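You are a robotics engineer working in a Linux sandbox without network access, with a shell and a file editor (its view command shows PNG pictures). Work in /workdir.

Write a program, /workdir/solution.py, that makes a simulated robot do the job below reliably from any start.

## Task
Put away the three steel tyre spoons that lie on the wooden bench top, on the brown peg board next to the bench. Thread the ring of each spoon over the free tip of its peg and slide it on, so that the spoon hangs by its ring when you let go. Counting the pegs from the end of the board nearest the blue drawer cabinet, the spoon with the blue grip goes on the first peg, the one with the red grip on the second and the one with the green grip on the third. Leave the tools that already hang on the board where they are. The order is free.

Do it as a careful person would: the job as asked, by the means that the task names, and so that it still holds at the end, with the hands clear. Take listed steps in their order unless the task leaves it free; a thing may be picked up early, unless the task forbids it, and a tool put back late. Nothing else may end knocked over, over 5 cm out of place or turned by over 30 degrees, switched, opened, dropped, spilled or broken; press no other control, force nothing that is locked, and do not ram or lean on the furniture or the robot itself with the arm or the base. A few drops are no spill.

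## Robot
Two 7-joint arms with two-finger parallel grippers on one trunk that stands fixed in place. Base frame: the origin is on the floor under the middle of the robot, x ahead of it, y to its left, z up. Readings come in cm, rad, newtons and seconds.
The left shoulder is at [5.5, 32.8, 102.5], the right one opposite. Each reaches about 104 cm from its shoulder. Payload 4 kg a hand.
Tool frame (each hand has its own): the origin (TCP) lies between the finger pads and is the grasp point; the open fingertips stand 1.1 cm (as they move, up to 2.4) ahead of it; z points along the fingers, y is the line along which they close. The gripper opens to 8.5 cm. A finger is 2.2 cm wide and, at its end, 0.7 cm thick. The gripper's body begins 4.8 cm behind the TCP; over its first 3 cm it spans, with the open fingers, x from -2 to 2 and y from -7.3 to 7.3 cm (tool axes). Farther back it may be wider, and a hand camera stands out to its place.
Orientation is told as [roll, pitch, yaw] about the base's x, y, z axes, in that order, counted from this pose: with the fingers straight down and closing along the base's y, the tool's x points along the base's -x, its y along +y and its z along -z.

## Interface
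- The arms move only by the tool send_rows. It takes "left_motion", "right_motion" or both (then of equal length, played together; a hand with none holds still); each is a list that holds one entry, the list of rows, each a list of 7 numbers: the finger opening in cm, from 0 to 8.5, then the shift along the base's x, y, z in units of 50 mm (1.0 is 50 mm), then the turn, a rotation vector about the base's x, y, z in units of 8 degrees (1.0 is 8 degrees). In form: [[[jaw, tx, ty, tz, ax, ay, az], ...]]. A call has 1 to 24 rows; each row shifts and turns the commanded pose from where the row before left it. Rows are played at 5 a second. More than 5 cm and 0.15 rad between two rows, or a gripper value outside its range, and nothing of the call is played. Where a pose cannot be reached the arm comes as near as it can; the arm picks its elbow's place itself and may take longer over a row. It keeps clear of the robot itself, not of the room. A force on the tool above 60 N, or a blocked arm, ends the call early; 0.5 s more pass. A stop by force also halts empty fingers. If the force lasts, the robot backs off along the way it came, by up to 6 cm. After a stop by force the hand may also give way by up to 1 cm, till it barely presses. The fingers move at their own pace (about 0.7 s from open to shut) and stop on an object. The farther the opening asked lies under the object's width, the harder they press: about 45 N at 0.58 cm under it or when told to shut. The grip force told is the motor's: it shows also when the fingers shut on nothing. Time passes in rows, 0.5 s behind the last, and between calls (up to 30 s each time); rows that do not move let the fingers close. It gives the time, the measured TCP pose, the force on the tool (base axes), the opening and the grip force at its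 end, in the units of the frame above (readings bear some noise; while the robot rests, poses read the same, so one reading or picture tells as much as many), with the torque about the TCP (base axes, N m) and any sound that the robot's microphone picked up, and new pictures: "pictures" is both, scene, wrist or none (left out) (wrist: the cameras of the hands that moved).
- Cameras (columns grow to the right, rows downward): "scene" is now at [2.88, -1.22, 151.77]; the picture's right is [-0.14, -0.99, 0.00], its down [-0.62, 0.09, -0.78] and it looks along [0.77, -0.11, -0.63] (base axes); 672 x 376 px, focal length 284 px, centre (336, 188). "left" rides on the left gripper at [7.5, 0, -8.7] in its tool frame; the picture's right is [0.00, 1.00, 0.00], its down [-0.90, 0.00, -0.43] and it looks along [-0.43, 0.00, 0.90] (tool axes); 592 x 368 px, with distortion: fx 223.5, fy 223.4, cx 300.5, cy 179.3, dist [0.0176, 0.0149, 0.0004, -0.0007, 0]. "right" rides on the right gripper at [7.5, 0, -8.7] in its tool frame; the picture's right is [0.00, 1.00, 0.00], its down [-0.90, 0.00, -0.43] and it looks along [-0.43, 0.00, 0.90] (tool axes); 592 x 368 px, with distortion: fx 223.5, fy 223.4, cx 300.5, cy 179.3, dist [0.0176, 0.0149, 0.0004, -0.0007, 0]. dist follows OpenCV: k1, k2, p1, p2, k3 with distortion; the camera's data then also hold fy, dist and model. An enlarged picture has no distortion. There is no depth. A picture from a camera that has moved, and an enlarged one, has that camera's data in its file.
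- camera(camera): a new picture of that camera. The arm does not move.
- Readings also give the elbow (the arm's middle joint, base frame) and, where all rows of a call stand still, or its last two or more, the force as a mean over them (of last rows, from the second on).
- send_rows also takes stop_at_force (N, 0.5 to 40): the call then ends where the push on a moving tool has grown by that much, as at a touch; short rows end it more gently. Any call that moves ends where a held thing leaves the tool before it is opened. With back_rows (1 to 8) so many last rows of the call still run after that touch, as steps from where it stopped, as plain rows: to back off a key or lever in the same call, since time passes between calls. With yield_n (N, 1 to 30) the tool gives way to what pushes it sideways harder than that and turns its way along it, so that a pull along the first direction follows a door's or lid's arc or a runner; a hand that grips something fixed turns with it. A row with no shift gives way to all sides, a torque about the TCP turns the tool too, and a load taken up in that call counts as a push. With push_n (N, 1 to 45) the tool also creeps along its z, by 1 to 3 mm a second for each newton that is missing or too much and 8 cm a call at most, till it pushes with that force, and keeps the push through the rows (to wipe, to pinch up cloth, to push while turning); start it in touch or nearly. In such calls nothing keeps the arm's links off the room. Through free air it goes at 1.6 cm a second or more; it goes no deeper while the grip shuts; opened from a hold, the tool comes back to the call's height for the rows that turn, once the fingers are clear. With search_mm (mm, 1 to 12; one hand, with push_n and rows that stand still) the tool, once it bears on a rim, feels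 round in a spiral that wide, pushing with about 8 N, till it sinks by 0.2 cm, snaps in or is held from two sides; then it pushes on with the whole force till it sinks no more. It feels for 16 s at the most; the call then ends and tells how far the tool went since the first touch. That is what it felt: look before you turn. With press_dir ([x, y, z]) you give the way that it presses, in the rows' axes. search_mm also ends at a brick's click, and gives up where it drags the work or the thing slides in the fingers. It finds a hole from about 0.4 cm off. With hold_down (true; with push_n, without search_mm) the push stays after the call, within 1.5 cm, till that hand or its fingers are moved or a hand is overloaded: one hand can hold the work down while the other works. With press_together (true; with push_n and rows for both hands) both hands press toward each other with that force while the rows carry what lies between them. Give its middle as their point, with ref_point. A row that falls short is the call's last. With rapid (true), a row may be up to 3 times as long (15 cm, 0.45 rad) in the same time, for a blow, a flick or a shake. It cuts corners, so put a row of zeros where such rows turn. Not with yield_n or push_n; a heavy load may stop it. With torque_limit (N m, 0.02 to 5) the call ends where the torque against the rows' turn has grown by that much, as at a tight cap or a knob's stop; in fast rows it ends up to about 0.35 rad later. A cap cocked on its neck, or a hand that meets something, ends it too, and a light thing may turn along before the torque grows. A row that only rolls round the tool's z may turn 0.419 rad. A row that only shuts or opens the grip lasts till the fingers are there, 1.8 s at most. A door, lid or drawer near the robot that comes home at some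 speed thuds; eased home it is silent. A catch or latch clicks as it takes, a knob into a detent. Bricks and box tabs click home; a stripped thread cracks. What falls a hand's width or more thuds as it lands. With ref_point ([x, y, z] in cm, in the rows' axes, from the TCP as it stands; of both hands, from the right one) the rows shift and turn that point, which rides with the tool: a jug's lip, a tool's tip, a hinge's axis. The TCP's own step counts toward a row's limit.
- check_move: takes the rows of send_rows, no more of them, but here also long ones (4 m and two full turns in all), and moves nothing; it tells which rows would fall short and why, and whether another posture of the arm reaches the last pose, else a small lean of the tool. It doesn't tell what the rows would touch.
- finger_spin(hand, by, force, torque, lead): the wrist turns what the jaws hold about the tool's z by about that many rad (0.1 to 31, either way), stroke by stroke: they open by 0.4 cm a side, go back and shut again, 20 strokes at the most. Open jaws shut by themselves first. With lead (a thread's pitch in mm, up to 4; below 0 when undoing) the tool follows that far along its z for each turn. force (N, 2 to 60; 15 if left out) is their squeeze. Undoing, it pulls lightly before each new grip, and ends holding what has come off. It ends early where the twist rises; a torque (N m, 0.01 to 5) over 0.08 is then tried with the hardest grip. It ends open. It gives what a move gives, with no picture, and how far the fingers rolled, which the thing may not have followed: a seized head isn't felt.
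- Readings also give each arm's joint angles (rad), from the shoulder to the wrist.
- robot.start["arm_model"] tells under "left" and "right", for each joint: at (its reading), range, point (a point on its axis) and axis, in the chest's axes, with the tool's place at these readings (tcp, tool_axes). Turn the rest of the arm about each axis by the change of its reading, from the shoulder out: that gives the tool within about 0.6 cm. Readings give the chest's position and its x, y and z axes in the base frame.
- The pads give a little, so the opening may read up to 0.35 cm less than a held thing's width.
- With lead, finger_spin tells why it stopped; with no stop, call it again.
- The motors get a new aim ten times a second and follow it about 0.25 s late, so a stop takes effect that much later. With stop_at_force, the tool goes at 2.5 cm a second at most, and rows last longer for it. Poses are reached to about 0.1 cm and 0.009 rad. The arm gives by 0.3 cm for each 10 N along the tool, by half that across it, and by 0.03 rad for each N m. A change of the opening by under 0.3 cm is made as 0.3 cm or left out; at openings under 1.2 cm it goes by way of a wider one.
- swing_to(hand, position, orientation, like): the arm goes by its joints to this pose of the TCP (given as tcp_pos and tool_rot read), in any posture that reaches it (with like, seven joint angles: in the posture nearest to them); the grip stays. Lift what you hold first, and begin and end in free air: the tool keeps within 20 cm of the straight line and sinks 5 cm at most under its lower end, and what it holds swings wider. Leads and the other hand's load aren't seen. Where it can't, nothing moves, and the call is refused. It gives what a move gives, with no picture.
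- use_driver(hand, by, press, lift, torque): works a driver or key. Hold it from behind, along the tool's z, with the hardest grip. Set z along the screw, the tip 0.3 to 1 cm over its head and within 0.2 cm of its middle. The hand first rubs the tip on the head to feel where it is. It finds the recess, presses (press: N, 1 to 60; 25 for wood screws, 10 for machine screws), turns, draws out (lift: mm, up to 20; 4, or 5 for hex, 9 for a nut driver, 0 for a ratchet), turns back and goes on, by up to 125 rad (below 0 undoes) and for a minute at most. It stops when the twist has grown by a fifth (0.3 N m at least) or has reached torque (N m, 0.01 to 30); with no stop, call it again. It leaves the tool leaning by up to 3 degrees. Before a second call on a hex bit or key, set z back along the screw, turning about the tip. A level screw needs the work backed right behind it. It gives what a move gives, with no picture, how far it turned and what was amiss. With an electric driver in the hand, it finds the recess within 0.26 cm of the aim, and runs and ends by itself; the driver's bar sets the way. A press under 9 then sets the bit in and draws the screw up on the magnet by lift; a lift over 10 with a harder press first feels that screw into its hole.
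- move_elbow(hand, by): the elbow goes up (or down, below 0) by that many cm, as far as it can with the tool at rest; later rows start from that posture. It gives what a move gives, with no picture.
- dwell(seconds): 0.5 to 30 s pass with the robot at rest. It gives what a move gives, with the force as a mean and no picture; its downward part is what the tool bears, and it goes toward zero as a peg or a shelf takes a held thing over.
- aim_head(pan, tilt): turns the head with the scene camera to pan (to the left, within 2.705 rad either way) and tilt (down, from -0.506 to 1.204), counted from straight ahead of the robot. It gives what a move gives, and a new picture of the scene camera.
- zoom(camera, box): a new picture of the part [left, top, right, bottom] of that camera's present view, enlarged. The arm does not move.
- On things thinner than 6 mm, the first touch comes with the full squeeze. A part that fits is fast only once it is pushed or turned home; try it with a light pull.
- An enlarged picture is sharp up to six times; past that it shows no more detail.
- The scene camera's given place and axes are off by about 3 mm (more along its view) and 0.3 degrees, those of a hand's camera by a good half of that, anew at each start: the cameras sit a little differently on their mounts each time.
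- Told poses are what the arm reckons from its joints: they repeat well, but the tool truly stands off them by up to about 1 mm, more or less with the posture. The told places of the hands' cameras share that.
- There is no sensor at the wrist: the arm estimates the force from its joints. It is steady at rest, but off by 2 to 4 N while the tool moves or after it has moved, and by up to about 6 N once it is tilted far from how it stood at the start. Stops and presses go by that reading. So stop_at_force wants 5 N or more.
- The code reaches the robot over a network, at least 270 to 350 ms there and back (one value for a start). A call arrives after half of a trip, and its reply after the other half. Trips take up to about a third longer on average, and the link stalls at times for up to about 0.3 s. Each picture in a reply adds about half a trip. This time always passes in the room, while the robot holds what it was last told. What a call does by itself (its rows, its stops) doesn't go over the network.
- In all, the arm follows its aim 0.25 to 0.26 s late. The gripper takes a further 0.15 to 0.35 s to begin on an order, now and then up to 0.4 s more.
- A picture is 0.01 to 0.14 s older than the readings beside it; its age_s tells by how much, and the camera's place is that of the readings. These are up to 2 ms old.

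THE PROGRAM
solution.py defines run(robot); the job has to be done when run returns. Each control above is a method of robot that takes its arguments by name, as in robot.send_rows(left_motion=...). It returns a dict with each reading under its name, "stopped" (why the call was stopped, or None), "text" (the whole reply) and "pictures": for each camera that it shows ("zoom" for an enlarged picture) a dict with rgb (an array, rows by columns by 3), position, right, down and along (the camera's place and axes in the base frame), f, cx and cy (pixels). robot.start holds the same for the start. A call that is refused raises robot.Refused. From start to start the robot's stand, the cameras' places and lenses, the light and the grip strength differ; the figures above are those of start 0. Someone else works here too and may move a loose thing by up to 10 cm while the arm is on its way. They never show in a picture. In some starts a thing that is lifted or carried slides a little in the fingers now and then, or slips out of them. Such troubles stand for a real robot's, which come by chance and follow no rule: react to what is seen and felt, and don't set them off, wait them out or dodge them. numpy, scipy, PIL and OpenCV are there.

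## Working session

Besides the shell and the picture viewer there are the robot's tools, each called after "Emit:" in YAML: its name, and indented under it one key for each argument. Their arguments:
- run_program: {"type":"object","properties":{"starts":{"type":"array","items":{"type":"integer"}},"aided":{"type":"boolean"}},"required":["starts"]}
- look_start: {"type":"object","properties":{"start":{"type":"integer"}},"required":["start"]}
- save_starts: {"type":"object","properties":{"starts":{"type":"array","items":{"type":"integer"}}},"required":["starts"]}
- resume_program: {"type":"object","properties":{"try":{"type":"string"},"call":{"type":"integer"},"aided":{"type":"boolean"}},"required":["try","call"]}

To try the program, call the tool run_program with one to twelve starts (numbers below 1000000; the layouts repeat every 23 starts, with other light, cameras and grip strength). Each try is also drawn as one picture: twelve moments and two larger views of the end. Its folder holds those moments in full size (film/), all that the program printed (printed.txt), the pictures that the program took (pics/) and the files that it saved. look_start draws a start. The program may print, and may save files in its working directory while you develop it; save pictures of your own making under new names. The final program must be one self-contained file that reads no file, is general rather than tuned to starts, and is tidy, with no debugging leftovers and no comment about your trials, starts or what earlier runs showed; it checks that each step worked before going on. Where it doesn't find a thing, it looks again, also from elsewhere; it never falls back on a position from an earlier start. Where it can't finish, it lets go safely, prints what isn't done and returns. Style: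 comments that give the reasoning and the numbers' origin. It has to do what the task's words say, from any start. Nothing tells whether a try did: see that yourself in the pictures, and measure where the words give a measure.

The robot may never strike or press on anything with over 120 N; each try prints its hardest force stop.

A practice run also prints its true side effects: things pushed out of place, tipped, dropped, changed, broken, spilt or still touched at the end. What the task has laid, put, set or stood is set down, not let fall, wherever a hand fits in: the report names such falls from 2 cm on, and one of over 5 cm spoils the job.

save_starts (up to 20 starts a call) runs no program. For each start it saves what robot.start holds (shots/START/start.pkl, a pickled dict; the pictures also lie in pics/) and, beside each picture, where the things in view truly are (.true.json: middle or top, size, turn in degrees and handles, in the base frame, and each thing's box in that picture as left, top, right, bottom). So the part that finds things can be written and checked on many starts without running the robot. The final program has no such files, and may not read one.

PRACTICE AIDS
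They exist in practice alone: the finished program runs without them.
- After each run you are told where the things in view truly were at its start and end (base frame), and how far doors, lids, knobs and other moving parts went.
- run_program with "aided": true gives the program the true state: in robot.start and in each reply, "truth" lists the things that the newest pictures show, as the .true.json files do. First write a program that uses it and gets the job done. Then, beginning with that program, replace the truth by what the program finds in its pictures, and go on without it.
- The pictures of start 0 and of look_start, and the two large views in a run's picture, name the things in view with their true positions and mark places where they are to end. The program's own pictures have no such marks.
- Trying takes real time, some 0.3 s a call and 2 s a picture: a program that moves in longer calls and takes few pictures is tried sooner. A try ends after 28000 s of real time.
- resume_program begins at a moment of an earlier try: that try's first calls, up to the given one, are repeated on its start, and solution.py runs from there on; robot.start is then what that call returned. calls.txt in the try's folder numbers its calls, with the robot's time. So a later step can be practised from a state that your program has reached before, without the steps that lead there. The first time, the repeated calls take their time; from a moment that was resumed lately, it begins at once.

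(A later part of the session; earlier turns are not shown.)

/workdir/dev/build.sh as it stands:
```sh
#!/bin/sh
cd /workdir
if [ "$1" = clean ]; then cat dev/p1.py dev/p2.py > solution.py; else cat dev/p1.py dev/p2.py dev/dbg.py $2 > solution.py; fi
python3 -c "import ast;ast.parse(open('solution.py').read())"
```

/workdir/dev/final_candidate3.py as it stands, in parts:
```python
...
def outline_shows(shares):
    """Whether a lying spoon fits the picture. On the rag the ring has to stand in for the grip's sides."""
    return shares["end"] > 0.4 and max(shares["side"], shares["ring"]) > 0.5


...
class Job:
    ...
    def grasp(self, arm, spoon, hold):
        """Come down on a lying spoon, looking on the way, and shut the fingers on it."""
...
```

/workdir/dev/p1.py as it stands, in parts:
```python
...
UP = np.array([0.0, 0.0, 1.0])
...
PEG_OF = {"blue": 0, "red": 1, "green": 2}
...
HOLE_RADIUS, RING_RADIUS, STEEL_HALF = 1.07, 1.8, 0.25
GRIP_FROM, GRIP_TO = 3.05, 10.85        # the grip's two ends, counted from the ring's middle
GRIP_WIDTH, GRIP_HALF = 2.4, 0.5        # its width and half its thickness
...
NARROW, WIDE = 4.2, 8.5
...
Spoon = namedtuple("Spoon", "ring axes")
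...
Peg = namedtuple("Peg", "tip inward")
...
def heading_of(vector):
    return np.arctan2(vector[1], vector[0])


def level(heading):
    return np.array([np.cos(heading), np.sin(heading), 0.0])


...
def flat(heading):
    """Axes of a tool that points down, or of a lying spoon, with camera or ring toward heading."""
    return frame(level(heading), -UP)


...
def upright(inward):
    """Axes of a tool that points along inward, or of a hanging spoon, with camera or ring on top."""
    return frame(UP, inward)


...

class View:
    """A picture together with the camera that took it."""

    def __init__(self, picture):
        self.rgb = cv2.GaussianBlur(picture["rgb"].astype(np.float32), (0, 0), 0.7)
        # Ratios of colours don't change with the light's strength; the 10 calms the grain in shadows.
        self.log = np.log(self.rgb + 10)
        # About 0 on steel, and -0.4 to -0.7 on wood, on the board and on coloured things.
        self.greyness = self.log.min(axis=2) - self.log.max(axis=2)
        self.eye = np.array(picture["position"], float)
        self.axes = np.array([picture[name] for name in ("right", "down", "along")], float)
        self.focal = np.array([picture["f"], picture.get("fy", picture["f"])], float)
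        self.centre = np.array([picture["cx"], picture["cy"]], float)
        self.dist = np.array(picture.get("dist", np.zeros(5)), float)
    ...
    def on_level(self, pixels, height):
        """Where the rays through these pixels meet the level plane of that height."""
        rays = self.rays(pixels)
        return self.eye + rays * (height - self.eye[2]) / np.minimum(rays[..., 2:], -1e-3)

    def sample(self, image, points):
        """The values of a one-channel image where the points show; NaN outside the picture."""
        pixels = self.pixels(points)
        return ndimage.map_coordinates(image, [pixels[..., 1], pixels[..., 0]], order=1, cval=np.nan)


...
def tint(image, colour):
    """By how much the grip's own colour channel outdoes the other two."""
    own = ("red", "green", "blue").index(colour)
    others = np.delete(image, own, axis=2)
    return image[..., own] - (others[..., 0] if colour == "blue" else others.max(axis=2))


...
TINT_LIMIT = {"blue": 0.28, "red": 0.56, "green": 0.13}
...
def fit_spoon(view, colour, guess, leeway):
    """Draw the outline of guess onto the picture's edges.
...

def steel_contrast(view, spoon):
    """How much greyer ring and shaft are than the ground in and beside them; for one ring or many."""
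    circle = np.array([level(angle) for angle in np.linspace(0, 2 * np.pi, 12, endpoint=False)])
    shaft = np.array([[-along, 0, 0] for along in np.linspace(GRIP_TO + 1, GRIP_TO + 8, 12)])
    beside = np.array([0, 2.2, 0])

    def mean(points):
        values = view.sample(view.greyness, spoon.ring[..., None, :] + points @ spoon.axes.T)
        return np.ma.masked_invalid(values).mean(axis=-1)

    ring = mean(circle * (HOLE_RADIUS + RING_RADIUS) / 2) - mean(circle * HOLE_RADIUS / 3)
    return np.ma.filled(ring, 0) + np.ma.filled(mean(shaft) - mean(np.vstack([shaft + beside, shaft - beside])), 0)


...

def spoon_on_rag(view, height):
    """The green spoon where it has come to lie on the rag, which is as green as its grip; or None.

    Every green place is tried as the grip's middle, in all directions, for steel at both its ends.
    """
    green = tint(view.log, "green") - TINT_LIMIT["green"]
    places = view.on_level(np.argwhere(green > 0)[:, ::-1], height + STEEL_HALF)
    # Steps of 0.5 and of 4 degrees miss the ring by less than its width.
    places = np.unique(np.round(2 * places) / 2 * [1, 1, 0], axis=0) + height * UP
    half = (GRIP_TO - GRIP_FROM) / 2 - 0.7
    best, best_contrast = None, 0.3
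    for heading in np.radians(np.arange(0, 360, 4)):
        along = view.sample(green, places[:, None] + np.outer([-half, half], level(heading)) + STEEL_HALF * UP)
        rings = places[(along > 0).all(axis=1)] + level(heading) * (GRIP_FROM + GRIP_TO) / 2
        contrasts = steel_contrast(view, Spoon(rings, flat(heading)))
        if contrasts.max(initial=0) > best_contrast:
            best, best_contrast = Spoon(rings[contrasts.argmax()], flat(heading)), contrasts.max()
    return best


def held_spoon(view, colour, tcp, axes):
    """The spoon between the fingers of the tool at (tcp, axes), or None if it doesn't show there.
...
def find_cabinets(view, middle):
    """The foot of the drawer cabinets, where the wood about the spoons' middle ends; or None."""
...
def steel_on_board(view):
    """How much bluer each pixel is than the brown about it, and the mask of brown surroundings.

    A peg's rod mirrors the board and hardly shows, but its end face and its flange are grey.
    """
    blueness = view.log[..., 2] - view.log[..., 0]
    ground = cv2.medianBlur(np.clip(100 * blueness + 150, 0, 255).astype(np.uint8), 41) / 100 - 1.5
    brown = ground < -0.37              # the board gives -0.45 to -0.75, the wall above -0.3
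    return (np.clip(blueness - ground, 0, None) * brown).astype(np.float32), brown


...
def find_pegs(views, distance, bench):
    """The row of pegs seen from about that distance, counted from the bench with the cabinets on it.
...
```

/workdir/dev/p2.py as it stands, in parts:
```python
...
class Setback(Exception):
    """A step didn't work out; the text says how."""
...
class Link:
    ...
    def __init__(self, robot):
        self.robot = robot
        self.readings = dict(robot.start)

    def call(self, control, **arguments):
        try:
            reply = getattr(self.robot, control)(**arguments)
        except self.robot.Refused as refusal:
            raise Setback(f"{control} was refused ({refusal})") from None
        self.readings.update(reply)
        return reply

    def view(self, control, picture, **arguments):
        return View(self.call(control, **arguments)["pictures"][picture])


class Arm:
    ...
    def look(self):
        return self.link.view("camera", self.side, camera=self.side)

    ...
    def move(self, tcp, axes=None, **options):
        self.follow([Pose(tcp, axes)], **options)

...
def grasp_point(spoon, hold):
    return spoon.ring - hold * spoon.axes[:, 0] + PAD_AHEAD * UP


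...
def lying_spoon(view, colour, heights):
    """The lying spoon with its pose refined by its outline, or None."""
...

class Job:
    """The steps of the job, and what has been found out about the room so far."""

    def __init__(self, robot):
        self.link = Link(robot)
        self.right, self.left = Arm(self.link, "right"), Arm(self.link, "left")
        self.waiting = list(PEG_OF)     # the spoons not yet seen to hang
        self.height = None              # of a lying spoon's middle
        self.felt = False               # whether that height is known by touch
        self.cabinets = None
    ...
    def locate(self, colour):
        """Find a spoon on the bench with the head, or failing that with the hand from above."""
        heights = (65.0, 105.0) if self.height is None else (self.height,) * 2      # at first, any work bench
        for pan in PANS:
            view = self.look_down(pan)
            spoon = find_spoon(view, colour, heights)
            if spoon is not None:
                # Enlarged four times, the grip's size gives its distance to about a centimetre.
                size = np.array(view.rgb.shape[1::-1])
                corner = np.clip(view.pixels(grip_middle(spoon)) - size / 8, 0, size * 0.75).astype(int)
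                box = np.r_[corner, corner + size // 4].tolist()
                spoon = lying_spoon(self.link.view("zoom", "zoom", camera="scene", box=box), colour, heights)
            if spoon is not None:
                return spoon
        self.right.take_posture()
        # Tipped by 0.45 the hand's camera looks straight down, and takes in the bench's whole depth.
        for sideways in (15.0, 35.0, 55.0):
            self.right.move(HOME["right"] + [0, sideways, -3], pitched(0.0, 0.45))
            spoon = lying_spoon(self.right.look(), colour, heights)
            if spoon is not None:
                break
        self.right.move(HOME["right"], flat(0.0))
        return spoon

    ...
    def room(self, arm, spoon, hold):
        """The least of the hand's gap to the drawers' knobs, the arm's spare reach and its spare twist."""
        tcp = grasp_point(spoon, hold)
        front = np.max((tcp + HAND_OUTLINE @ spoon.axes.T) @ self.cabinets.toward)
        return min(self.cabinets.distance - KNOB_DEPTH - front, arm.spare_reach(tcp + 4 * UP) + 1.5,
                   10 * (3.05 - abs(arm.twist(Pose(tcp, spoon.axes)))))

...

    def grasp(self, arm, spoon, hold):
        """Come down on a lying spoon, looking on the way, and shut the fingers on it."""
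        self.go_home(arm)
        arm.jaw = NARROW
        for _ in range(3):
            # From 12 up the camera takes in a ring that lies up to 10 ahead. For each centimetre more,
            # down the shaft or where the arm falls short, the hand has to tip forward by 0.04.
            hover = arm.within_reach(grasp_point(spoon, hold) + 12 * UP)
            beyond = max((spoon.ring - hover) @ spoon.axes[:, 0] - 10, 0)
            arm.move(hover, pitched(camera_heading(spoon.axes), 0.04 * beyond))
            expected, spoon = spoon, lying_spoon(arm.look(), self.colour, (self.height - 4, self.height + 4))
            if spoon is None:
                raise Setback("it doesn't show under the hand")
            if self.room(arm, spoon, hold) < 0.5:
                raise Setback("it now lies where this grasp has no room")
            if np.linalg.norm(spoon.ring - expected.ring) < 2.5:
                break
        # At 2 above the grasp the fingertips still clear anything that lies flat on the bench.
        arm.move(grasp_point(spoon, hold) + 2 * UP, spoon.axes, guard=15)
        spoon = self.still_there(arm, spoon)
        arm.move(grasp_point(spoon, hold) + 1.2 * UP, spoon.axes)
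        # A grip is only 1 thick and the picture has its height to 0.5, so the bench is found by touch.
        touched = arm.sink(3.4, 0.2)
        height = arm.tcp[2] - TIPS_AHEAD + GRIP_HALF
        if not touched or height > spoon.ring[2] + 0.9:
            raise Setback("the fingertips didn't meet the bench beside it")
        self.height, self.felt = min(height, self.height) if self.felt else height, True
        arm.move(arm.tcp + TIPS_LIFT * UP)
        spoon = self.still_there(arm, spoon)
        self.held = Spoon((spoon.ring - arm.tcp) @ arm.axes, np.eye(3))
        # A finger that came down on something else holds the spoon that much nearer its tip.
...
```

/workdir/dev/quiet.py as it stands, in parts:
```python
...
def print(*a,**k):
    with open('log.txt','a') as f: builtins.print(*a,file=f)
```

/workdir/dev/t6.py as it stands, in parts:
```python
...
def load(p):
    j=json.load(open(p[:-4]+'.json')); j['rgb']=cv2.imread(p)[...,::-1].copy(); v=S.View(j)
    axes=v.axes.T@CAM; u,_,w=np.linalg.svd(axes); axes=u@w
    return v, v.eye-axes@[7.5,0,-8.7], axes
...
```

View /tmp/b.png

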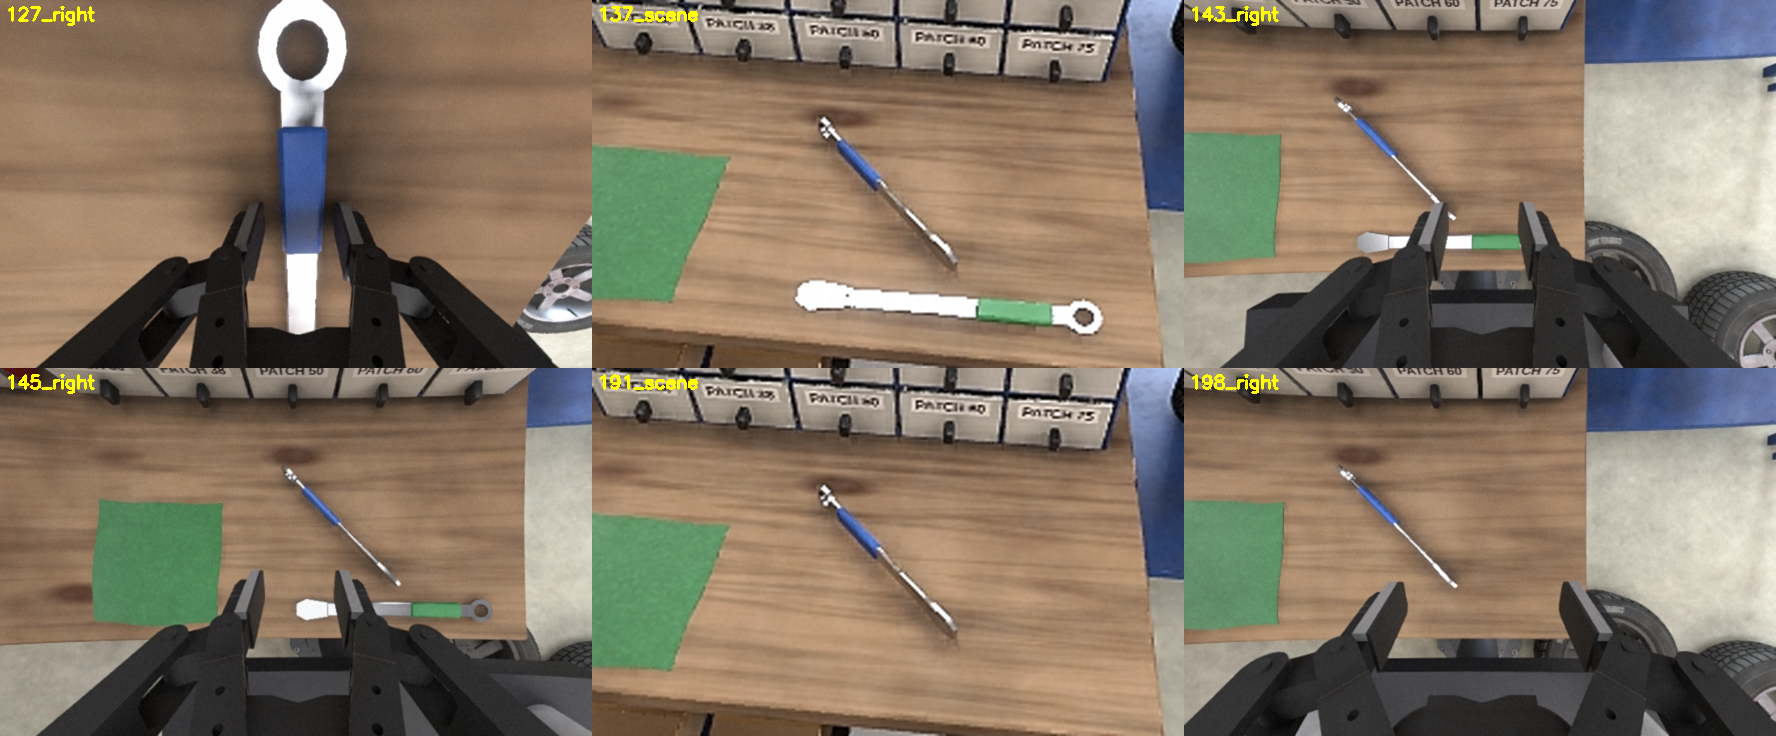

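Emit:
save_starts:
  starts: [200,201,202,203,204,205,206,207,208,209,210,211,212,213,214,215,216,217,218,219]

```text
shots/200: start.pkl, pics/000_scene.true.json, pics/000_right.true.json, pics/000_left.true.json
shots/201: start.pkl, pics/000_scene.true.json, pics/000_right.true.json, pics/000_left.true.json
shots/202: start.pkl, pics/000_scene.true.json, pics/000_right.true.json, pics/000_left.true.json
shots/203: start.pkl, pics/000_scene.true.json, pics/000_right.true.json, pics/000_left.true.json
shots/204: start.pkl, pics/000_scene.true.json, pics/000_right.true.json, pics/000_left.true.json
shots/205: start.pkl, pics/000_scene.true.json, pics/000_right.true.json, pics/000_left.true.json
shots/206: start.pkl, pics/000_scene.true.json, pics/000_right.true.json, pics/000_left.true.json
shots/207: start.pkl, pics/000_scene.true.json, pics/000_right.true.json, pics/000_left.true.json
shots/208: start.pkl, pics/000_scene.true.json, pics/000_right.true.json, pics/000_left.true.json
shots/209: start.pkl, pics/000_scene.true.json, pics/000_right.true.json, pics/000_left.true.json
shots/210: start.pkl, pics/000_scene.true.json, pics/000_right.true.json, pics/000_left.true.json
shots/211: start.pkl, pics/000_scene.true.json, pics/000_right.true.json, pics/000_left.true.json
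shots/212: start.pkl, pics/000_scene.true.json, pics/000_right.true.json, pics/000_left.true.json
shots/213: start.pkl, pics/000_scene.true.json, pics/000_right.true.json, pics/000_left.true.json
shots/214: start.pkl, pics/000_scene.true.json, pics/000_right.true.json, pics/000_left.true.json
shots/215: start.pkl, pics/000_scene.true.json, pics/000_right.true.json, pics/000_left.true.json
shots/216: start.pkl, pics/000_scene.true.json, pics/000_right.true.json, pics/000_left.true.json
shots/217: start.pkl, pics/000_scene.true.json, pics/000_right.true.json, pics/000_left.true.json
shots/218: start.pkl, pics/000_scene.true.json, pics/000_right.true.json, pics/000_left.true.json
shots/219: start.pkl, pics/000_scene.true.json, pics/000_right.true.json, pics/000_left.true.json
```

```bash
cd /workdir
ls shots | wc -l; ls shots/0 shots/0/pics; python3 - <<'EOF'
import cv2, numpy as np, glob
rows=[]
for d in ('runs/029_start150','runs/029_start500001','runs/029_start8123'):
    rows.append(np.hstack([cv2.resize(cv2.imread(f'{d}/pics/{n}.png'),(480,280)) for n in ('000_scene','006_scene','000_left','000_right')]))
cv2.imwrite('/tmp/a.png',np.vstack(rows))
EOF
```

```text
52
shots/0:
pics
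start.pkl

shots/0/pics:
000_left.json
000_left.png
000_left.true.json
000_right.json
000_right.png
000_right.true.json
000_scene.json
000_scene.png
000_scene.true.json
```

View /tmp/a.png

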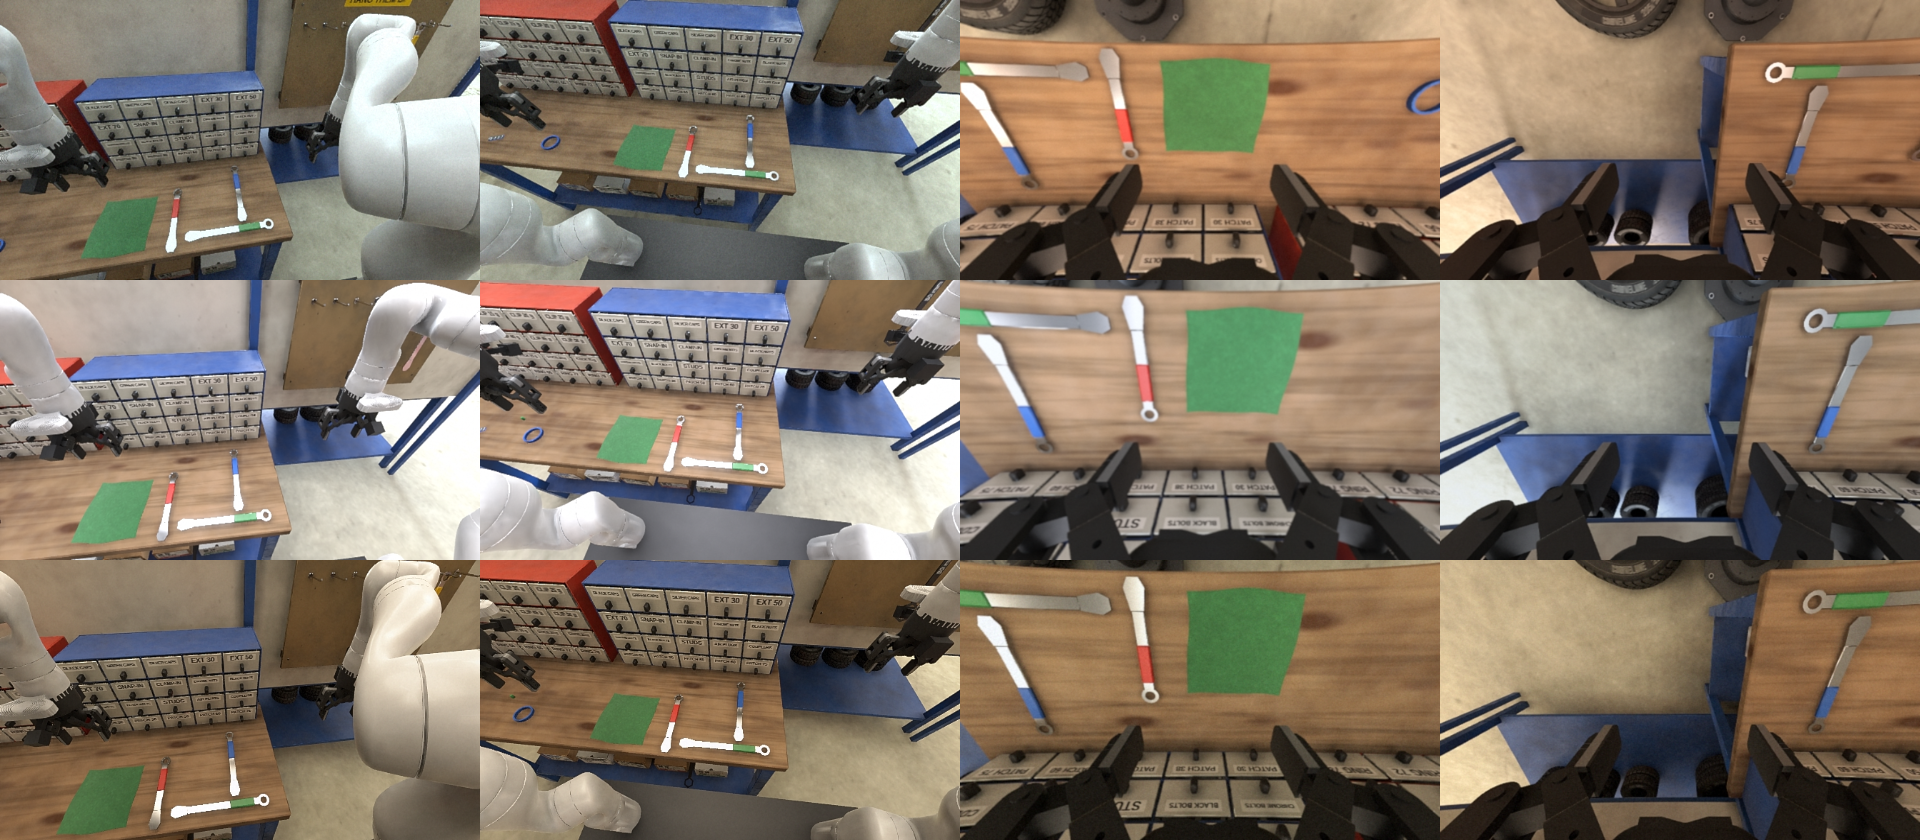

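```bash
cd /workdir && cat > dev/t9.py <<'EOF'
import sys,glob; sys.path.insert(0,'dev')
from t6 import *
def est(rgb,q):
    L=np.log(cv2.blur(rgb.astype(np.float32),(5,5)).reshape(-1,3)+10)
    br=L[:,2]-L[:,0]; g=L[:,1]-(L[:,0]+L[:,2])/2
    m=(br<0.2)&(np.abs(g)<0.12)&(L.min(1)>np.log(50))&(L.max(1)<np.log(250))
    lo,hi=np.percentile(br[m],q); k=m&(br>=lo)&(br<=hi)
    return np.median(br[k]),np.median(g[k])
OFF={0:(0,0),1:(-5,5),2:(0,5)}
def lay(s):
    s%=23; return 0 if s in(0,3,6,9,12,15) else 1 if s in (1,4,7,10,13,16,18,20) else 2
D=[(d,int(d.split('/')[1].split('start')[-1])) for d in glob.glob('shots/*')+glob.glob('runs/02[79]_*')]
for cam in ('scene','left','right'):
    W=[];E={q:[] for q in ((50,90),(60,90),(70,90),(75,95),(80,95))}
    for d,s in D:
        p=f'{d}/pics/000_{cam}.png'
        if d.startswith('shots'):
            import pickle; P=pickle.load(open(d+'/start.pkl','rb'))['pictures'][cam]; v=S.View(P); rgb=P['rgb']
        else: v=load(p)[0]; rgb=cv2.imread(p)[...,::-1]
        ox,oy=OFF[lay(s)]
        pts=np.array([[x+ox,y+oy,86.] for x in np.arange(38,56,1.) for y in np.arange(-4,12,1.)])
        W.append([np.nanmedian(v.sample(v.log[...,2]-v.log[...,0],pts)),np.nanmedian(v.sample(v.log[...,1]-(v.log[...,0]+v.log[...,2])/2,pts))])
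        for q in E: E[q].append(est(rgb,q))
    W=np.array(W); np.set_printoptions(precision=3)
    print(cam,len(W),'wood mean',W.mean(0),'sd',W.std(0),'min',W.min(0),'max',W.max(0))
    for q in E:
        e=np.array(E[q]); r=W-e; print('  ',q,'est mean',e.mean(0),'sd',e.std(0),'| residual mean',r.mean(0),'sd',r.std(0),'min',r.min(0),'max',r.max(0))
EOF
OMP_NUM_THREADS=1 python3 dev/t9.py
```

```text
scene 76 wood mean [-0.516  0.022] sd [0.069 0.016] min [-0.684 -0.015] max [-0.387  0.057]
   (50, 90) est mean [-0.167  0.013] sd [0.064 0.014] | residual mean [-0.349  0.008] sd [0.013 0.005] min [-0.38  -0.001] max [-0.302  0.021]
   (60, 90) est mean [-0.149  0.011] sd [0.065 0.014] | residual mean [-0.367  0.011] sd [0.017 0.004] min [-0.397  0.001] max [-0.309  0.024]
   (70, 90) est mean [-0.128  0.008] sd [0.065 0.014] | residual mean [-0.388  0.014] sd [0.017 0.004] min [-0.42   0.005] max [-0.32   0.027]
   (75, 95) est mean [-0.107  0.005] sd [0.064 0.014] | residual mean [-0.409  0.016] sd [0.016 0.003] min [-0.438  0.009] max [-0.336  0.027]
   (80, 95) est mean [-0.098  0.005] sd [0.063 0.014] | residual mean [-0.418  0.017] sd [0.015 0.004] min [-0.444  0.009] max [-0.347  0.028]
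left 76 wood mean [-0.509  0.03 ] sd [0.075 0.016] min [-0.66  -0.003] max [-0.339  0.072]
   (50, 90) est mean [-0.292  0.026] sd [0.11  0.015] | residual mean [-0.216  0.004] sd [0.076 0.006] min [-0.28  -0.004] max [-0.033  0.042]
   (60, 90) est mean [-0.243  0.029] sd [0.074 0.015] | residual mean [-0.266  0.001] sd [0.02  0.008] min [-0.293 -0.012] max [-0.209  0.042]
   (70, 90) est mean [-0.231  0.034] sd [0.072 0.016] | residual mean [-0.278 -0.004] sd [0.015 0.011] min [-0.302 -0.019] max [-0.236  0.044]
   (75, 95) est mean [-0.219  0.029] sd [0.071 0.016] | residual mean [-0.289  0.001] sd [0.012 0.009] min [-0.312 -0.014] max [-0.259  0.046]
   (80, 95) est mean [-0.208  0.022] sd [0.072 0.015] | residual mean [-0.301  0.008] sd [0.014 0.007] min [-0.328 -0.005] max [-0.269  0.047]
right 76 wood mean [-0.516  0.026] sd [0.073 0.015] min [-0.692 -0.006] max [-0.361  0.063]
   (50, 90) est mean [-0.19   0.043] sd [0.068 0.014] | residual mean [-0.326 -0.017] sd [0.014 0.004] min [-0.367 -0.028] max [-0.295 -0.01 ]
   (60, 90) est mean [-0.185  0.043] sd [0.067 0.014] | residual mean [-0.331 -0.016] sd [0.017 0.004] min [-0.373 -0.027] max [-0.297 -0.01 ]
   (70, 90) est mean [-0.178  0.041] sd [0.067 0.014] | residual mean [-0.338 -0.015] sd [0.018 0.004] min [-0.387 -0.026] max [-0.299 -0.008]
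   (75, 95) est mean [-0.163  0.034] sd [0.066 0.017] | residual mean [-0.353 -0.008] sd [0.023 0.009] min [-0.411 -0.024] max [-0.304  0.016]
   (80, 95) est mean [-0.147  0.026] sd [0.066 0.018] | residual mean [-0.369  0.   ] sd [0.026 0.011] min [-0.424 -0.019] max [-0.317  0.023]
```

```bash
cd /workdir && cp dev/p1.py dev/p1_v8.py && cp dev/p2.py dev/p2_v8.py && python3 - <<'EOF'
def rep(a,b):
    global s
    assert s.count(a)==1,(s.count(a),a)
    s=s.replace(a,b)
s=open('dev/p1.py').read()
rep('''class View:
    """A picture together with the camera that took it."""

    def __init__(self, picture):
        self.rgb = cv2.GaussianBlur(picture["rgb"].astype(np.float32), (0, 0), 0.7)
''','''# ------------------------------------------------------------------------------------- pictures

def white_balance(rgb):
    """Gains for a camera's three channels that take out the cast of its picture of the room.

    Leaving out paint, shadow and glare, the coolest third of such a picture is grey: drawer fronts,
    floor, the robot itself. All colour limits below are for a grey with a log of blue to red of -0.16,
    as the workshop's warm light gives it.
    """
    pixels = cv2.blur(rgb.astype(np.float32), (5, 5)).reshape(-1, 3)
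    red, green, blue = np.log(pixels[(pixels.min(axis=1) > 40) & (pixels.max(axis=1) < 240)] + 10).T
    plain = (blue - red < 0.2) & (np.abs(green - (red + blue) / 2) < 0.12)
    cast = np.percentile((blue - red)[plain], 85) + 0.16 if plain.any() else 0.0
    # No gain is under 1, so that glare on steel stays white.
    return np.exp((np.array([cast, 0, -cast]) + abs(cast)) / 2)


class View:
    """A picture together with the camera that took it."""

    def __init__(self, picture, gains):
        self.rgb = cv2.GaussianBlur(np.minimum(picture["rgb"] * gains, 255).astype(np.float32), (0, 0), 0.7)
''')
rep('''    brown = ground < -0.37              # the board gives -0.45 to -0.75, the wall above -0.3
''','''    brown = ground < -0.41              # midway between the board's -0.62 and the wall's -0.2
''')
a=s.index('def steel_contrast'); b=s.index('def spoon_on_rag')
s=s[:a]+'''def mean_greyness(view, spoon, points):
    """Of points given in the spoon's axes; for one place of its ring, or for each of many."""
    values = view.sample(view.greyness, spoon.ring[..., None, :] + points @ spoon.axes.T)
    return np.ma.masked_invalid(values).mean(axis=-1)


def shaft_contrast(view, spoon):
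    """How much greyer the shaft is than the ground beside it."""
    shaft = np.array([[-along, 0, 0] for along in np.linspace(GRIP_TO + 1, GRIP_TO + 8, 12)])
    beside = np.vstack([shaft + [0, 2.2, 0], shaft - [0, 2.2, 0]])
    return np.ma.filled(mean_greyness(view, spoon, shaft) - mean_greyness(view, spoon, beside), 0)


def steel_contrast(view, spoon):
    """That, and how much greyer the ring is than the ground in its hole."""
    circle = np.array([level(angle) for angle in np.linspace(0, 2 * np.pi, 12, endpoint=False)])
    ring, hole = (mean_greyness(view, spoon, radius * circle)
                  for radius in ((HOLE_RADIUS + RING_RADIUS) / 2, HOLE_RADIUS / 3))
    return shaft_contrast(view, spoon) + np.ma.filled(ring - hole, 0)


def likely_spoons(view, colour, heights, slimmest):
    """Two poses, one each way round, for every patch that could be the grip between the two heights.

    Laid back onto a level plane, the grip is a filled oblong of known proportions whose size tells
    how far down it is. The rag, the cabinets and the other coloured things fail these tests.
    """
    mask = (tint(view.log, colour) > TINT_LIMIT[colour]).astype(np.uint8)
    mask = cv2.morphologyEx(mask, cv2.MORPH_CLOSE, np.ones((3, 3), np.uint8))
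    middle_height = np.mean(heights) + GRIP_HALF
    for contour in cv2.findContours(mask, cv2.RETR_EXTERNAL, cv2.CHAIN_APPROX_NONE)[0]:
        if len(contour) < 20:
            continue
        points = view.on_level(contour[:, 0], middle_height)[:, :2].astype(np.float32)
        centre, (length, width), degrees = cv2.minAreaRect(points)
        if length < width:
            length, width, degrees = width, length, degrees + 90
        if not 2.2 * width < length < slimmest * width or cv2.contourArea(points) < 0.65 * length * width:
            continue
        middle = view.eye + (np.r_[centre, middle_height] - view.eye) * (GRIP_TO - GRIP_FROM) / length
        # The size is good to about a tenth of the distance.
        height = np.clip(middle[2], *heights)
        if abs(height - middle[2]) > 0.15 * (view.eye[2] - height):
            continue
        middle = view.on_level(view.pixels(middle), height + STEEL_HALF) - STEEL_HALF * UP
        for heading in np.radians([degrees, degrees + 180]):
            yield Spoon(middle + level(heading) * (GRIP_FROM + GRIP_TO) / 2, flat(heading))


def clearest(view, spoons, contrast):
    """The pose at which the most steel shows, or None. A spoon gives 0.2 to 0.9, bare wood about 0."""
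    spoons = [spoon for spoon in spoons if contrast(view, spoon) > 0.15]
    return max(spoons, key=lambda spoon: contrast(view, spoon), default=None)


def find_spoon(view, colour, heights):
    """The spoon of that colour that lies flat between the two heights, or None."""
    # Its grip is 3.3 times as long as it is wide, give or take a blurred edge.
    spoon = clearest(view, likely_spoons(view, colour, heights, 5.5), steel_contrast)
    if spoon is None and colour == "green" and np.ptp(heights) < 10:
        return spoon_on_rag(view, np.mean(heights))
    return spoon


def spoon_on_edge(view, colour, height):
    """A spoon that has landed on its edge and stayed so, given as if it lay flat there; or None."""
    # It stands on its ring's rim, and from right above its grip is 8 times as long as it is thick.
    rise = RING_RADIUS - GRIP_HALF
    spoon = clearest(view, likely_spoons(view, colour, (height + rise,) * 2, 12), shaft_contrast)
    return None if spoon is None else Spoon(spoon.ring - rise * UP, spoon.axes)


'''+s[b:]
open('dev/p1.py','w').write(s)

s=open('dev/p2.py').read()
rep('''        self.readings = dict(robot.start)
''','''        self.readings = dict(robot.start)
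        self.gains = {camera: white_balance(picture["rgb"]) for camera, picture in robot.start["pictures"].items()}
''')
rep('''        return View(self.call(control, **arguments)["pictures"][picture])
''','''        gains = self.gains[arguments.get("camera", picture)]
        return View(self.call(control, **arguments)["pictures"][picture], gains)
''')
rep('''class Job:
''','''def spoon_below(view, colour, heights):
    """The spoon under a hand's camera (or None), and whether it stands on its edge."""
    spoon = lying_spoon(view, colour, heights)
    if spoon is not None:
        return spoon, False
    return spoon_on_edge(view, colour, np.mean(heights)), True


class Job:
''')
rep('''            spoon = lying_spoon(self.right.look(), colour, heights)
''','''            spoon, _ = spoon_below(self.right.look(), colour, heights)
''')
rep('''            expected, spoon = spoon, lying_spoon(arm.look(), self.colour, (self.height - 4, self.height + 4))
''','''            expected = spoon
            spoon, on_edge = spoon_below(arm.look(), self.colour, (self.height - 4, self.height + 4))
''')
rep('''        arm.move(grasp_point(spoon, hold) + 2 * UP, spoon.axes, guard=15)
''','''        arm.move(grasp_point(spoon, hold) + 2 * UP, spoon.axes, guard=15)
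        if on_edge:
            self.tip_over(arm)
            raise Setback("it stood on its edge and had to be tipped flat")
''')
rep('''    def grasp(self, arm, spoon, hold):
''','''    def tip_over(self, arm):
        """Push a spoon that stands on its edge between the fingers over, toward the bench's middle."""
        across = arm.axes[:, 1] * np.copysign(1, (self.mid_bench - arm.tcp) @ arm.axes[:, 1])
        # Pushed at the height of its middle, it falls by itself after half a centimetre.
        arm.move(arm.tcp + (NARROW / 2 + 1) * across - 0.4 * UP, step=0.5, guard=10)

    def grasp(self, arm, spoon, hold):
''')
open('dev/p2.py','w').write(s)
EOF
dev/build.sh clean
cat > dev/t6.py <<'EOF'
import sys,json,cv2,os,numpy as np
sys.path.insert(0,'/workdir')
import solution as S
np.set_printoptions(precision=2,suppress=True,linewidth=170)
CAM=np.array([[0,1,0],[-0.9026,0,-0.4305],[-0.4305,0,0.9026]])
_g={}
def load(p,spoil=lambda x:x,key=None):
    j=json.load(open(p[:-4]+'.json')); j['rgb']=spoil(cv2.imread(p)[...,::-1].copy())
    cam=p[:-4].split('_')[-1].replace('zoom','scene'); p0=os.path.dirname(p)+f'/000_{cam}.png'
    if (p0,key) not in _g: _g[p0,key]=S.white_balance(spoil(cv2.imread(p0)[...,::-1].copy()))
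    v=S.View(j,_g[p0,key])
    axes=v.axes.T@CAM; u,_,w=np.linalg.svd(axes); axes=u@w
    return v, v.eye-axes@[7.5,0,-8.7], axes
EOF
cat > dev/t10.py <<'EOF'
import sys; sys.path.insert(0,'dev')
from t6 import *
d='keep/029_987654/'
for n in '137_scene 138_scene 139_scene 141_right 143_right 145_right 191_scene 196_right 198_right 200_right'.split():
    v=load(d+n+'.png')[0]; s=S.spoon_on_edge(v,'blue',86.5)
    print(n, s and (s.ring, s.axes[:,0]), [round(float(S.shaft_contrast(v,x)),2) for x in S.likely_spoons(v,'blue',(87.8,87.8),12)])
print('truth ring', np.array([46.6,10.6])+11.35*np.array([np.cos(np.radians(44)),np.sin(np.radians(44))]))
EOF
python3 dev/t10.py
```

```text
137_scene (array([55.21, 19.11, 86.5 ]), array([0.7 , 0.71, 0.  ])) [0.24, 0.16]
138_scene None [0.13, 0.14]
139_scene (array([45.52,  9.05, 86.5 ]), array([-0.73, -0.68,  0.  ])) [0.09, 0.22]
141_right None [0.01, 0.11]
143_right (array([54.64, 18.76, 86.5 ]), array([0.71, 0.7 , 0.  ])) [0.32, 0.19]
145_right (array([54.48, 18.83, 86.5 ]), array([0.71, 0.7 , 0.  ])) [0.34, 0.17]
191_scene (array([55.38, 19.26, 86.5 ]), array([0.7 , 0.71, 0.  ])) [0.26, 0.14]
196_right None [0.01, 0.13, 0.0, 0.0]
198_right (array([54.61, 18.77, 86.5 ]), array([0.71, 0.7 , 0.  ])) [0.31, 0.22]
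200_right (array([54.54, 18.73, 86.5 ]), array([0.72, 0.69, 0.  ])) [0.27, 0.19]
truth ring [54.76 18.48]
```

```bash
cd /workdir && python3 - <<'EOF'
s=open('dev/p1.py').read(); o=open('dev/p1_v8.py').read()
old=o[o.index('def steel_contrast'):o.index('def find_spoon')]
s=s[:s.index('def mean_greyness')]+old+'''def streak_contrast(view, spoon):
    """Likewise for the thin streak of a shaft seen edge on, mostly farther from the grip than a ring goes."""
    points = np.array([[[-along, across, 0] for across in np.linspace(-1.5, 1.5, 13)]
                       for along in np.linspace(GRIP_TO + 3, GRIP_TO + 10, 12)])
    return np.nan_to_num(np.median(np.ptp(view.sample(view.greyness, spoon.ring + points @ spoon.axes.T), axis=1)))


'''+s[s.index('def likely_spoons'):]
s=s.replace('12), shaft_contrast)','12), streak_contrast)')
open('dev/p1.py','w').write(s)
EOF
dev/build.sh clean; sed -i 's/shaft_contrast/streak_contrast/' dev/t10.py; python3 dev/t10.py; for s in 5555 40404 500001; do ls runs/029_start$s/pics | grep png | tr '\n' ' ' | sed 's/.png//g'; echo; done; for s in 104 358 471 654321; do ls runs/027_start$s/pics | grep -c png; done
```

```text
137_scene (array([55.21, 19.11, 86.5 ]), array([0.7 , 0.71, 0.  ])) [0.42, 0.07]
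138_scene (array([55.17, 19.27, 86.5 ]), array([0.71, 0.7 , 0.  ])) [0.39, 0.06]
139_scene (array([55.65, 18.57, 86.5 ]), array([0.73, 0.68, 0.  ])) [0.34, 0.07]
141_right (array([54.7 , 18.45, 86.5 ]), array([0.71, 0.7 , 0.  ])) [0.37, 0.0]
143_right (array([54.64, 18.76, 86.5 ]), array([0.71, 0.7 , 0.  ])) [0.44, 0.05]
145_right (array([54.48, 18.83, 86.5 ]), array([0.71, 0.7 , 0.  ])) [0.38, 0.07]
191_scene (array([55.38, 19.26, 86.5 ]), array([0.7 , 0.71, 0.  ])) [0.44, 0.06]
196_right (array([54.68, 18.47, 86.5 ]), array([0.72, 0.7 , 0.  ])) [0.37, 0.0, 0.0, 0.01]
198_right (array([54.61, 18.77, 86.5 ]), array([0.71, 0.7 , 0.  ])) [0.41, 0.04]
200_right (array([54.54, 18.73, 86.5 ]), array([0.72, 0.69, 0.  ])) [0.38, 0.08]
truth ring [54.76 18.48]
000_left 000_right 000_scene 006_scene 007_zoom 008_scene 009_zoom 010_scene 011_zoom 012_scene 016_right 018_right 020_right 023_right 025_right 028_right 030_right 032_right 035_scene 036_zoom 040_right 043_right 048_right 056_right 060_right 062_right 065_right 069_right 074_right 076_scene 077_zoom 081_right 084_right 088_right 096_right 100_right 102_right 104_right 108_right 113_right 115_scene 116_zoom 120_right 122_right 127_right 133_right 136_right 138_right 141_right 144_right 149_right 152_right 154_right 156_right 
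000_left 000_right 000_scene 006_scene 007_zoom 008_scene 009_zoom 010_scene 011_zoom 012_scene 016_right 018_right 020_right 023_right 025_right 027_right 030_right 032_right 035_scene 036_zoom 040_right 044_right 049_right 057_right 061_right 063_right 066_right 070_right 075_right 077_scene 078_zoom 082_right 085_right 089_right 097_right 101_right 103_right 105_right 109_right 114_right 116_scene 117_zoom 121_right 123_right 128_right 134_right 137_right 139_right 142_right 145_right 150_right 153_right 155_right 157_right 
000_left 000_right 000_scene 006_scene 007_zoom 008_scene 009_zoom 010_scene 011_zoom 012_scene 016_right 018_right 020_right 023_right 025_right 027_right 030_right 032_right 035_scene 036_zoom 040_right 043_right 048_right 056_right 060_right 062_right 065_right 069_right 074_right 076_scene 077_zoom 081_right 084_right 088_right 096_right 100_right 102_right 105_right 108_right 113_right 115_scene 116_zoom 120_right 122_right 127_right 133_right 136_right 138_right 141_right 144_right 148_right 152_right 154_right 156_right 
55
54
54
54
```

```bash
cd /workdir && cat > dev/t11.py <<'EOF'
import sys,glob; sys.path.insert(0,'/workdir/dev')
from t6 import *
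from multiprocessing import Pool
from collections import Counter
rng=np.random.default_rng(0)
def mk(cast=0,gain=1,blur=0,noise=0,g=0):
    def f(im):
        x=im.astype(np.float32)
        if blur: x=cv2.GaussianBlur(x,(0,0),blur)
        white=x.min(2)>250
        x=x*gain*np.exp([-cast/2,g,cast/2]); x[white]=np.maximum(x[white],min(255,255*gain*1.3))
        if noise: x=x+rng.normal(0,noise,x.shape)
        return np.clip(x,0,255).astype(np.uint8)
    return f
SP=dict(none={},warm=dict(cast=-0.25),cold=dict(cast=0.25),dark=dict(gain=0.65),bright=dict(gain=1.35),blur=dict(blur=1.0),noise=dict(noise=6),green=dict(g=0.05),pink=dict(g=-0.05),mix=dict(cast=-0.15,gain=0.8,blur=0.7,noise=4))
def lay(s):
    s%=23; return 0 if s in(0,3,6,9,12,15) else 1 if s in (1,4,7,10,13,16,18,20) else 2
OFF={0:(0,0,0),1:(-5,5,0),2:(0,5,0)}
RING=dict(blue=(59.95,-8,86.5),red=(51.0,17,86.5),green=(33,-16.95,86.5))
def one(a):
    d,k=a; s=int(d.split('start')[-1]); off=np.array(OFF[lay(s)]); bad=[]
    fs=sorted(glob.glob(d+'/pics/*.png'))[3:]; L=lambda i:load(fs[i],mk(**SP[k]),k)
    if 'zoom' not in fs[5] or 'right' not in fs[7]: return d,k,['skip']
    for i,c in enumerate(S.PEG_OF):
        if S.find_spoon(L(2*i)[0],c,(65.,105.)) is None: bad.append('head_'+c)
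        sp=S.lying_spoon(L(2*i+1)[0],c,(65.,105.))
        if sp is None: bad.append('zoom_'+c)
        elif np.linalg.norm(sp.ring-RING[c]-off)>3: bad.append('zoomERR_%s_%.1f'%(c,np.linalg.norm(sp.ring-RING[c]-off)))
    cab=S.find_cabinets(L(6)[0],np.array([43.3,-0.3,86.5])+off)
    if cab is None or abs(cab.distance-67.7-off[0])>2: bad.append('cab_%s'%(cab and round(cab.distance-67.7-off[0],1)))
    mid=np.array([44,10,132.]); tips=np.array([[76.8,-41.9-8.6*j,138.5] for j in range(3)])+off
    row,_=S.find_pegs([L(i)[0] for i in range(7,11)],35.,mid)
    if not row: bad.append('far')
    elif np.linalg.norm(row[0].tip-tips[0])>2 or np.linalg.norm(row[1].tip-tips[1])>2: bad.append('farERR')
    row,b=S.find_pegs([L(i)[0] for i in range(11,15)],19.,mid)
    if not b or len(row)<3: bad.append('near%d%s'%(len(row),b))
    elif np.abs(np.array([p.tip for p in row[:3]])-tips).max()>0.7: bad.append('nearERR')
    if len(fs)!=51: return d,k,bad
    for j,c in enumerate(('red','blue','green')):
        o=15+11*j
        sp=S.lying_spoon(L(o+2)[0],c,(82.5,90.5))
        if sp is None: bad.append('hover_'+c)
        else:
            for i in (3,4):
                seen,sh=S.fit_spoon(L(o+i)[0],c,sp,np.array([0.5,0.5,0.2,0.01,0.01,0.05]))
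                if not S.outline_shows(sh) or np.linalg.norm(seen.ring-sp.ring)>0.7: bad.append('still_'+c)
                sp=S.Spoon(seen.ring,S.flat(S.heading_of(seen.axes[:,0])))
        for i in range(5,10):
            v,tcp,axes=L(o+i); h=S.held_spoon(v,c,tcp,axes)
            if h is None: bad.append('held_'+c)
        peg=row[S.PEG_OF[c]] if len(row)>=3 and b else S.Peg(tips[S.PEG_OF[c]],np.array([1.,0,0]))
        axes=S.upright(peg.inward); rest=peg.tip-(S.TIP_RISE+S.HOLE_RADIUS-S.PEG_RADIUS)*S.UP
        for i in (o+10,48+j):
            v=L(i)[0]
            for depth in (4.5,2.5,6.5):
                sp,sh=S.fit_spoon(v,c,S.Spoon(rest+depth*peg.inward,axes),np.array([0.5,0.5,2,0.1,0.05,0.05])); m=(sp.ring-rest)@axes
                if min(sh.values())>0.5 and np.hypot(*m[:2])<0.6 and 1<m[2]<9: break
            else: bad.append('hangs_'+c)
    return d,k,bad
if __name__=='__main__':
    ks=sys.argv[1:] or list(SP)
    with Pool(2) as P:
        for k in ks:
            res=P.map(one,[(d,k) for d in sorted(glob.glob('runs/02[79]_*'))],1)
            print(k,{d.split('start')[-1]:dict(Counter(b)) for d,_,b in res if b and b!=['skip']},flush=True)
EOF
time OMP_NUM_THREADS=1 OPENBLAS_NUM_THREADS=1 python3 dev/t11.py 2>&1 | cut -c1-1200
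```

```text
none {'500001': {'head_red': 1}, '5555': {'held_blue': 1}}
warm {'104': {'near2True': 1}, '500001': {'head_red': 1}}
cold {'500001': {'head_red': 1}}
dark {'104': {'near2True': 1}, '27182': {'near2True': 1}}
bright {'866': {'head_red': 1, 'cab_None': 1}, '19999': {'head_red': 1}, '500001': {'head_red': 1, 'zoom_red': 1, 'head_green': 1, 'cab_None': 1}}
blur {}
noise {}
green {'500001': {'head_red': 1}, '5555': {'held_blue': 1}}
pink {'5555': {'held_blue': 1}}
mix {'40404': {'near2True': 1}, '8123': {'near2True': 1}}
real	5m18.047s
user	10m11.553s
sys	0m11.945s
```

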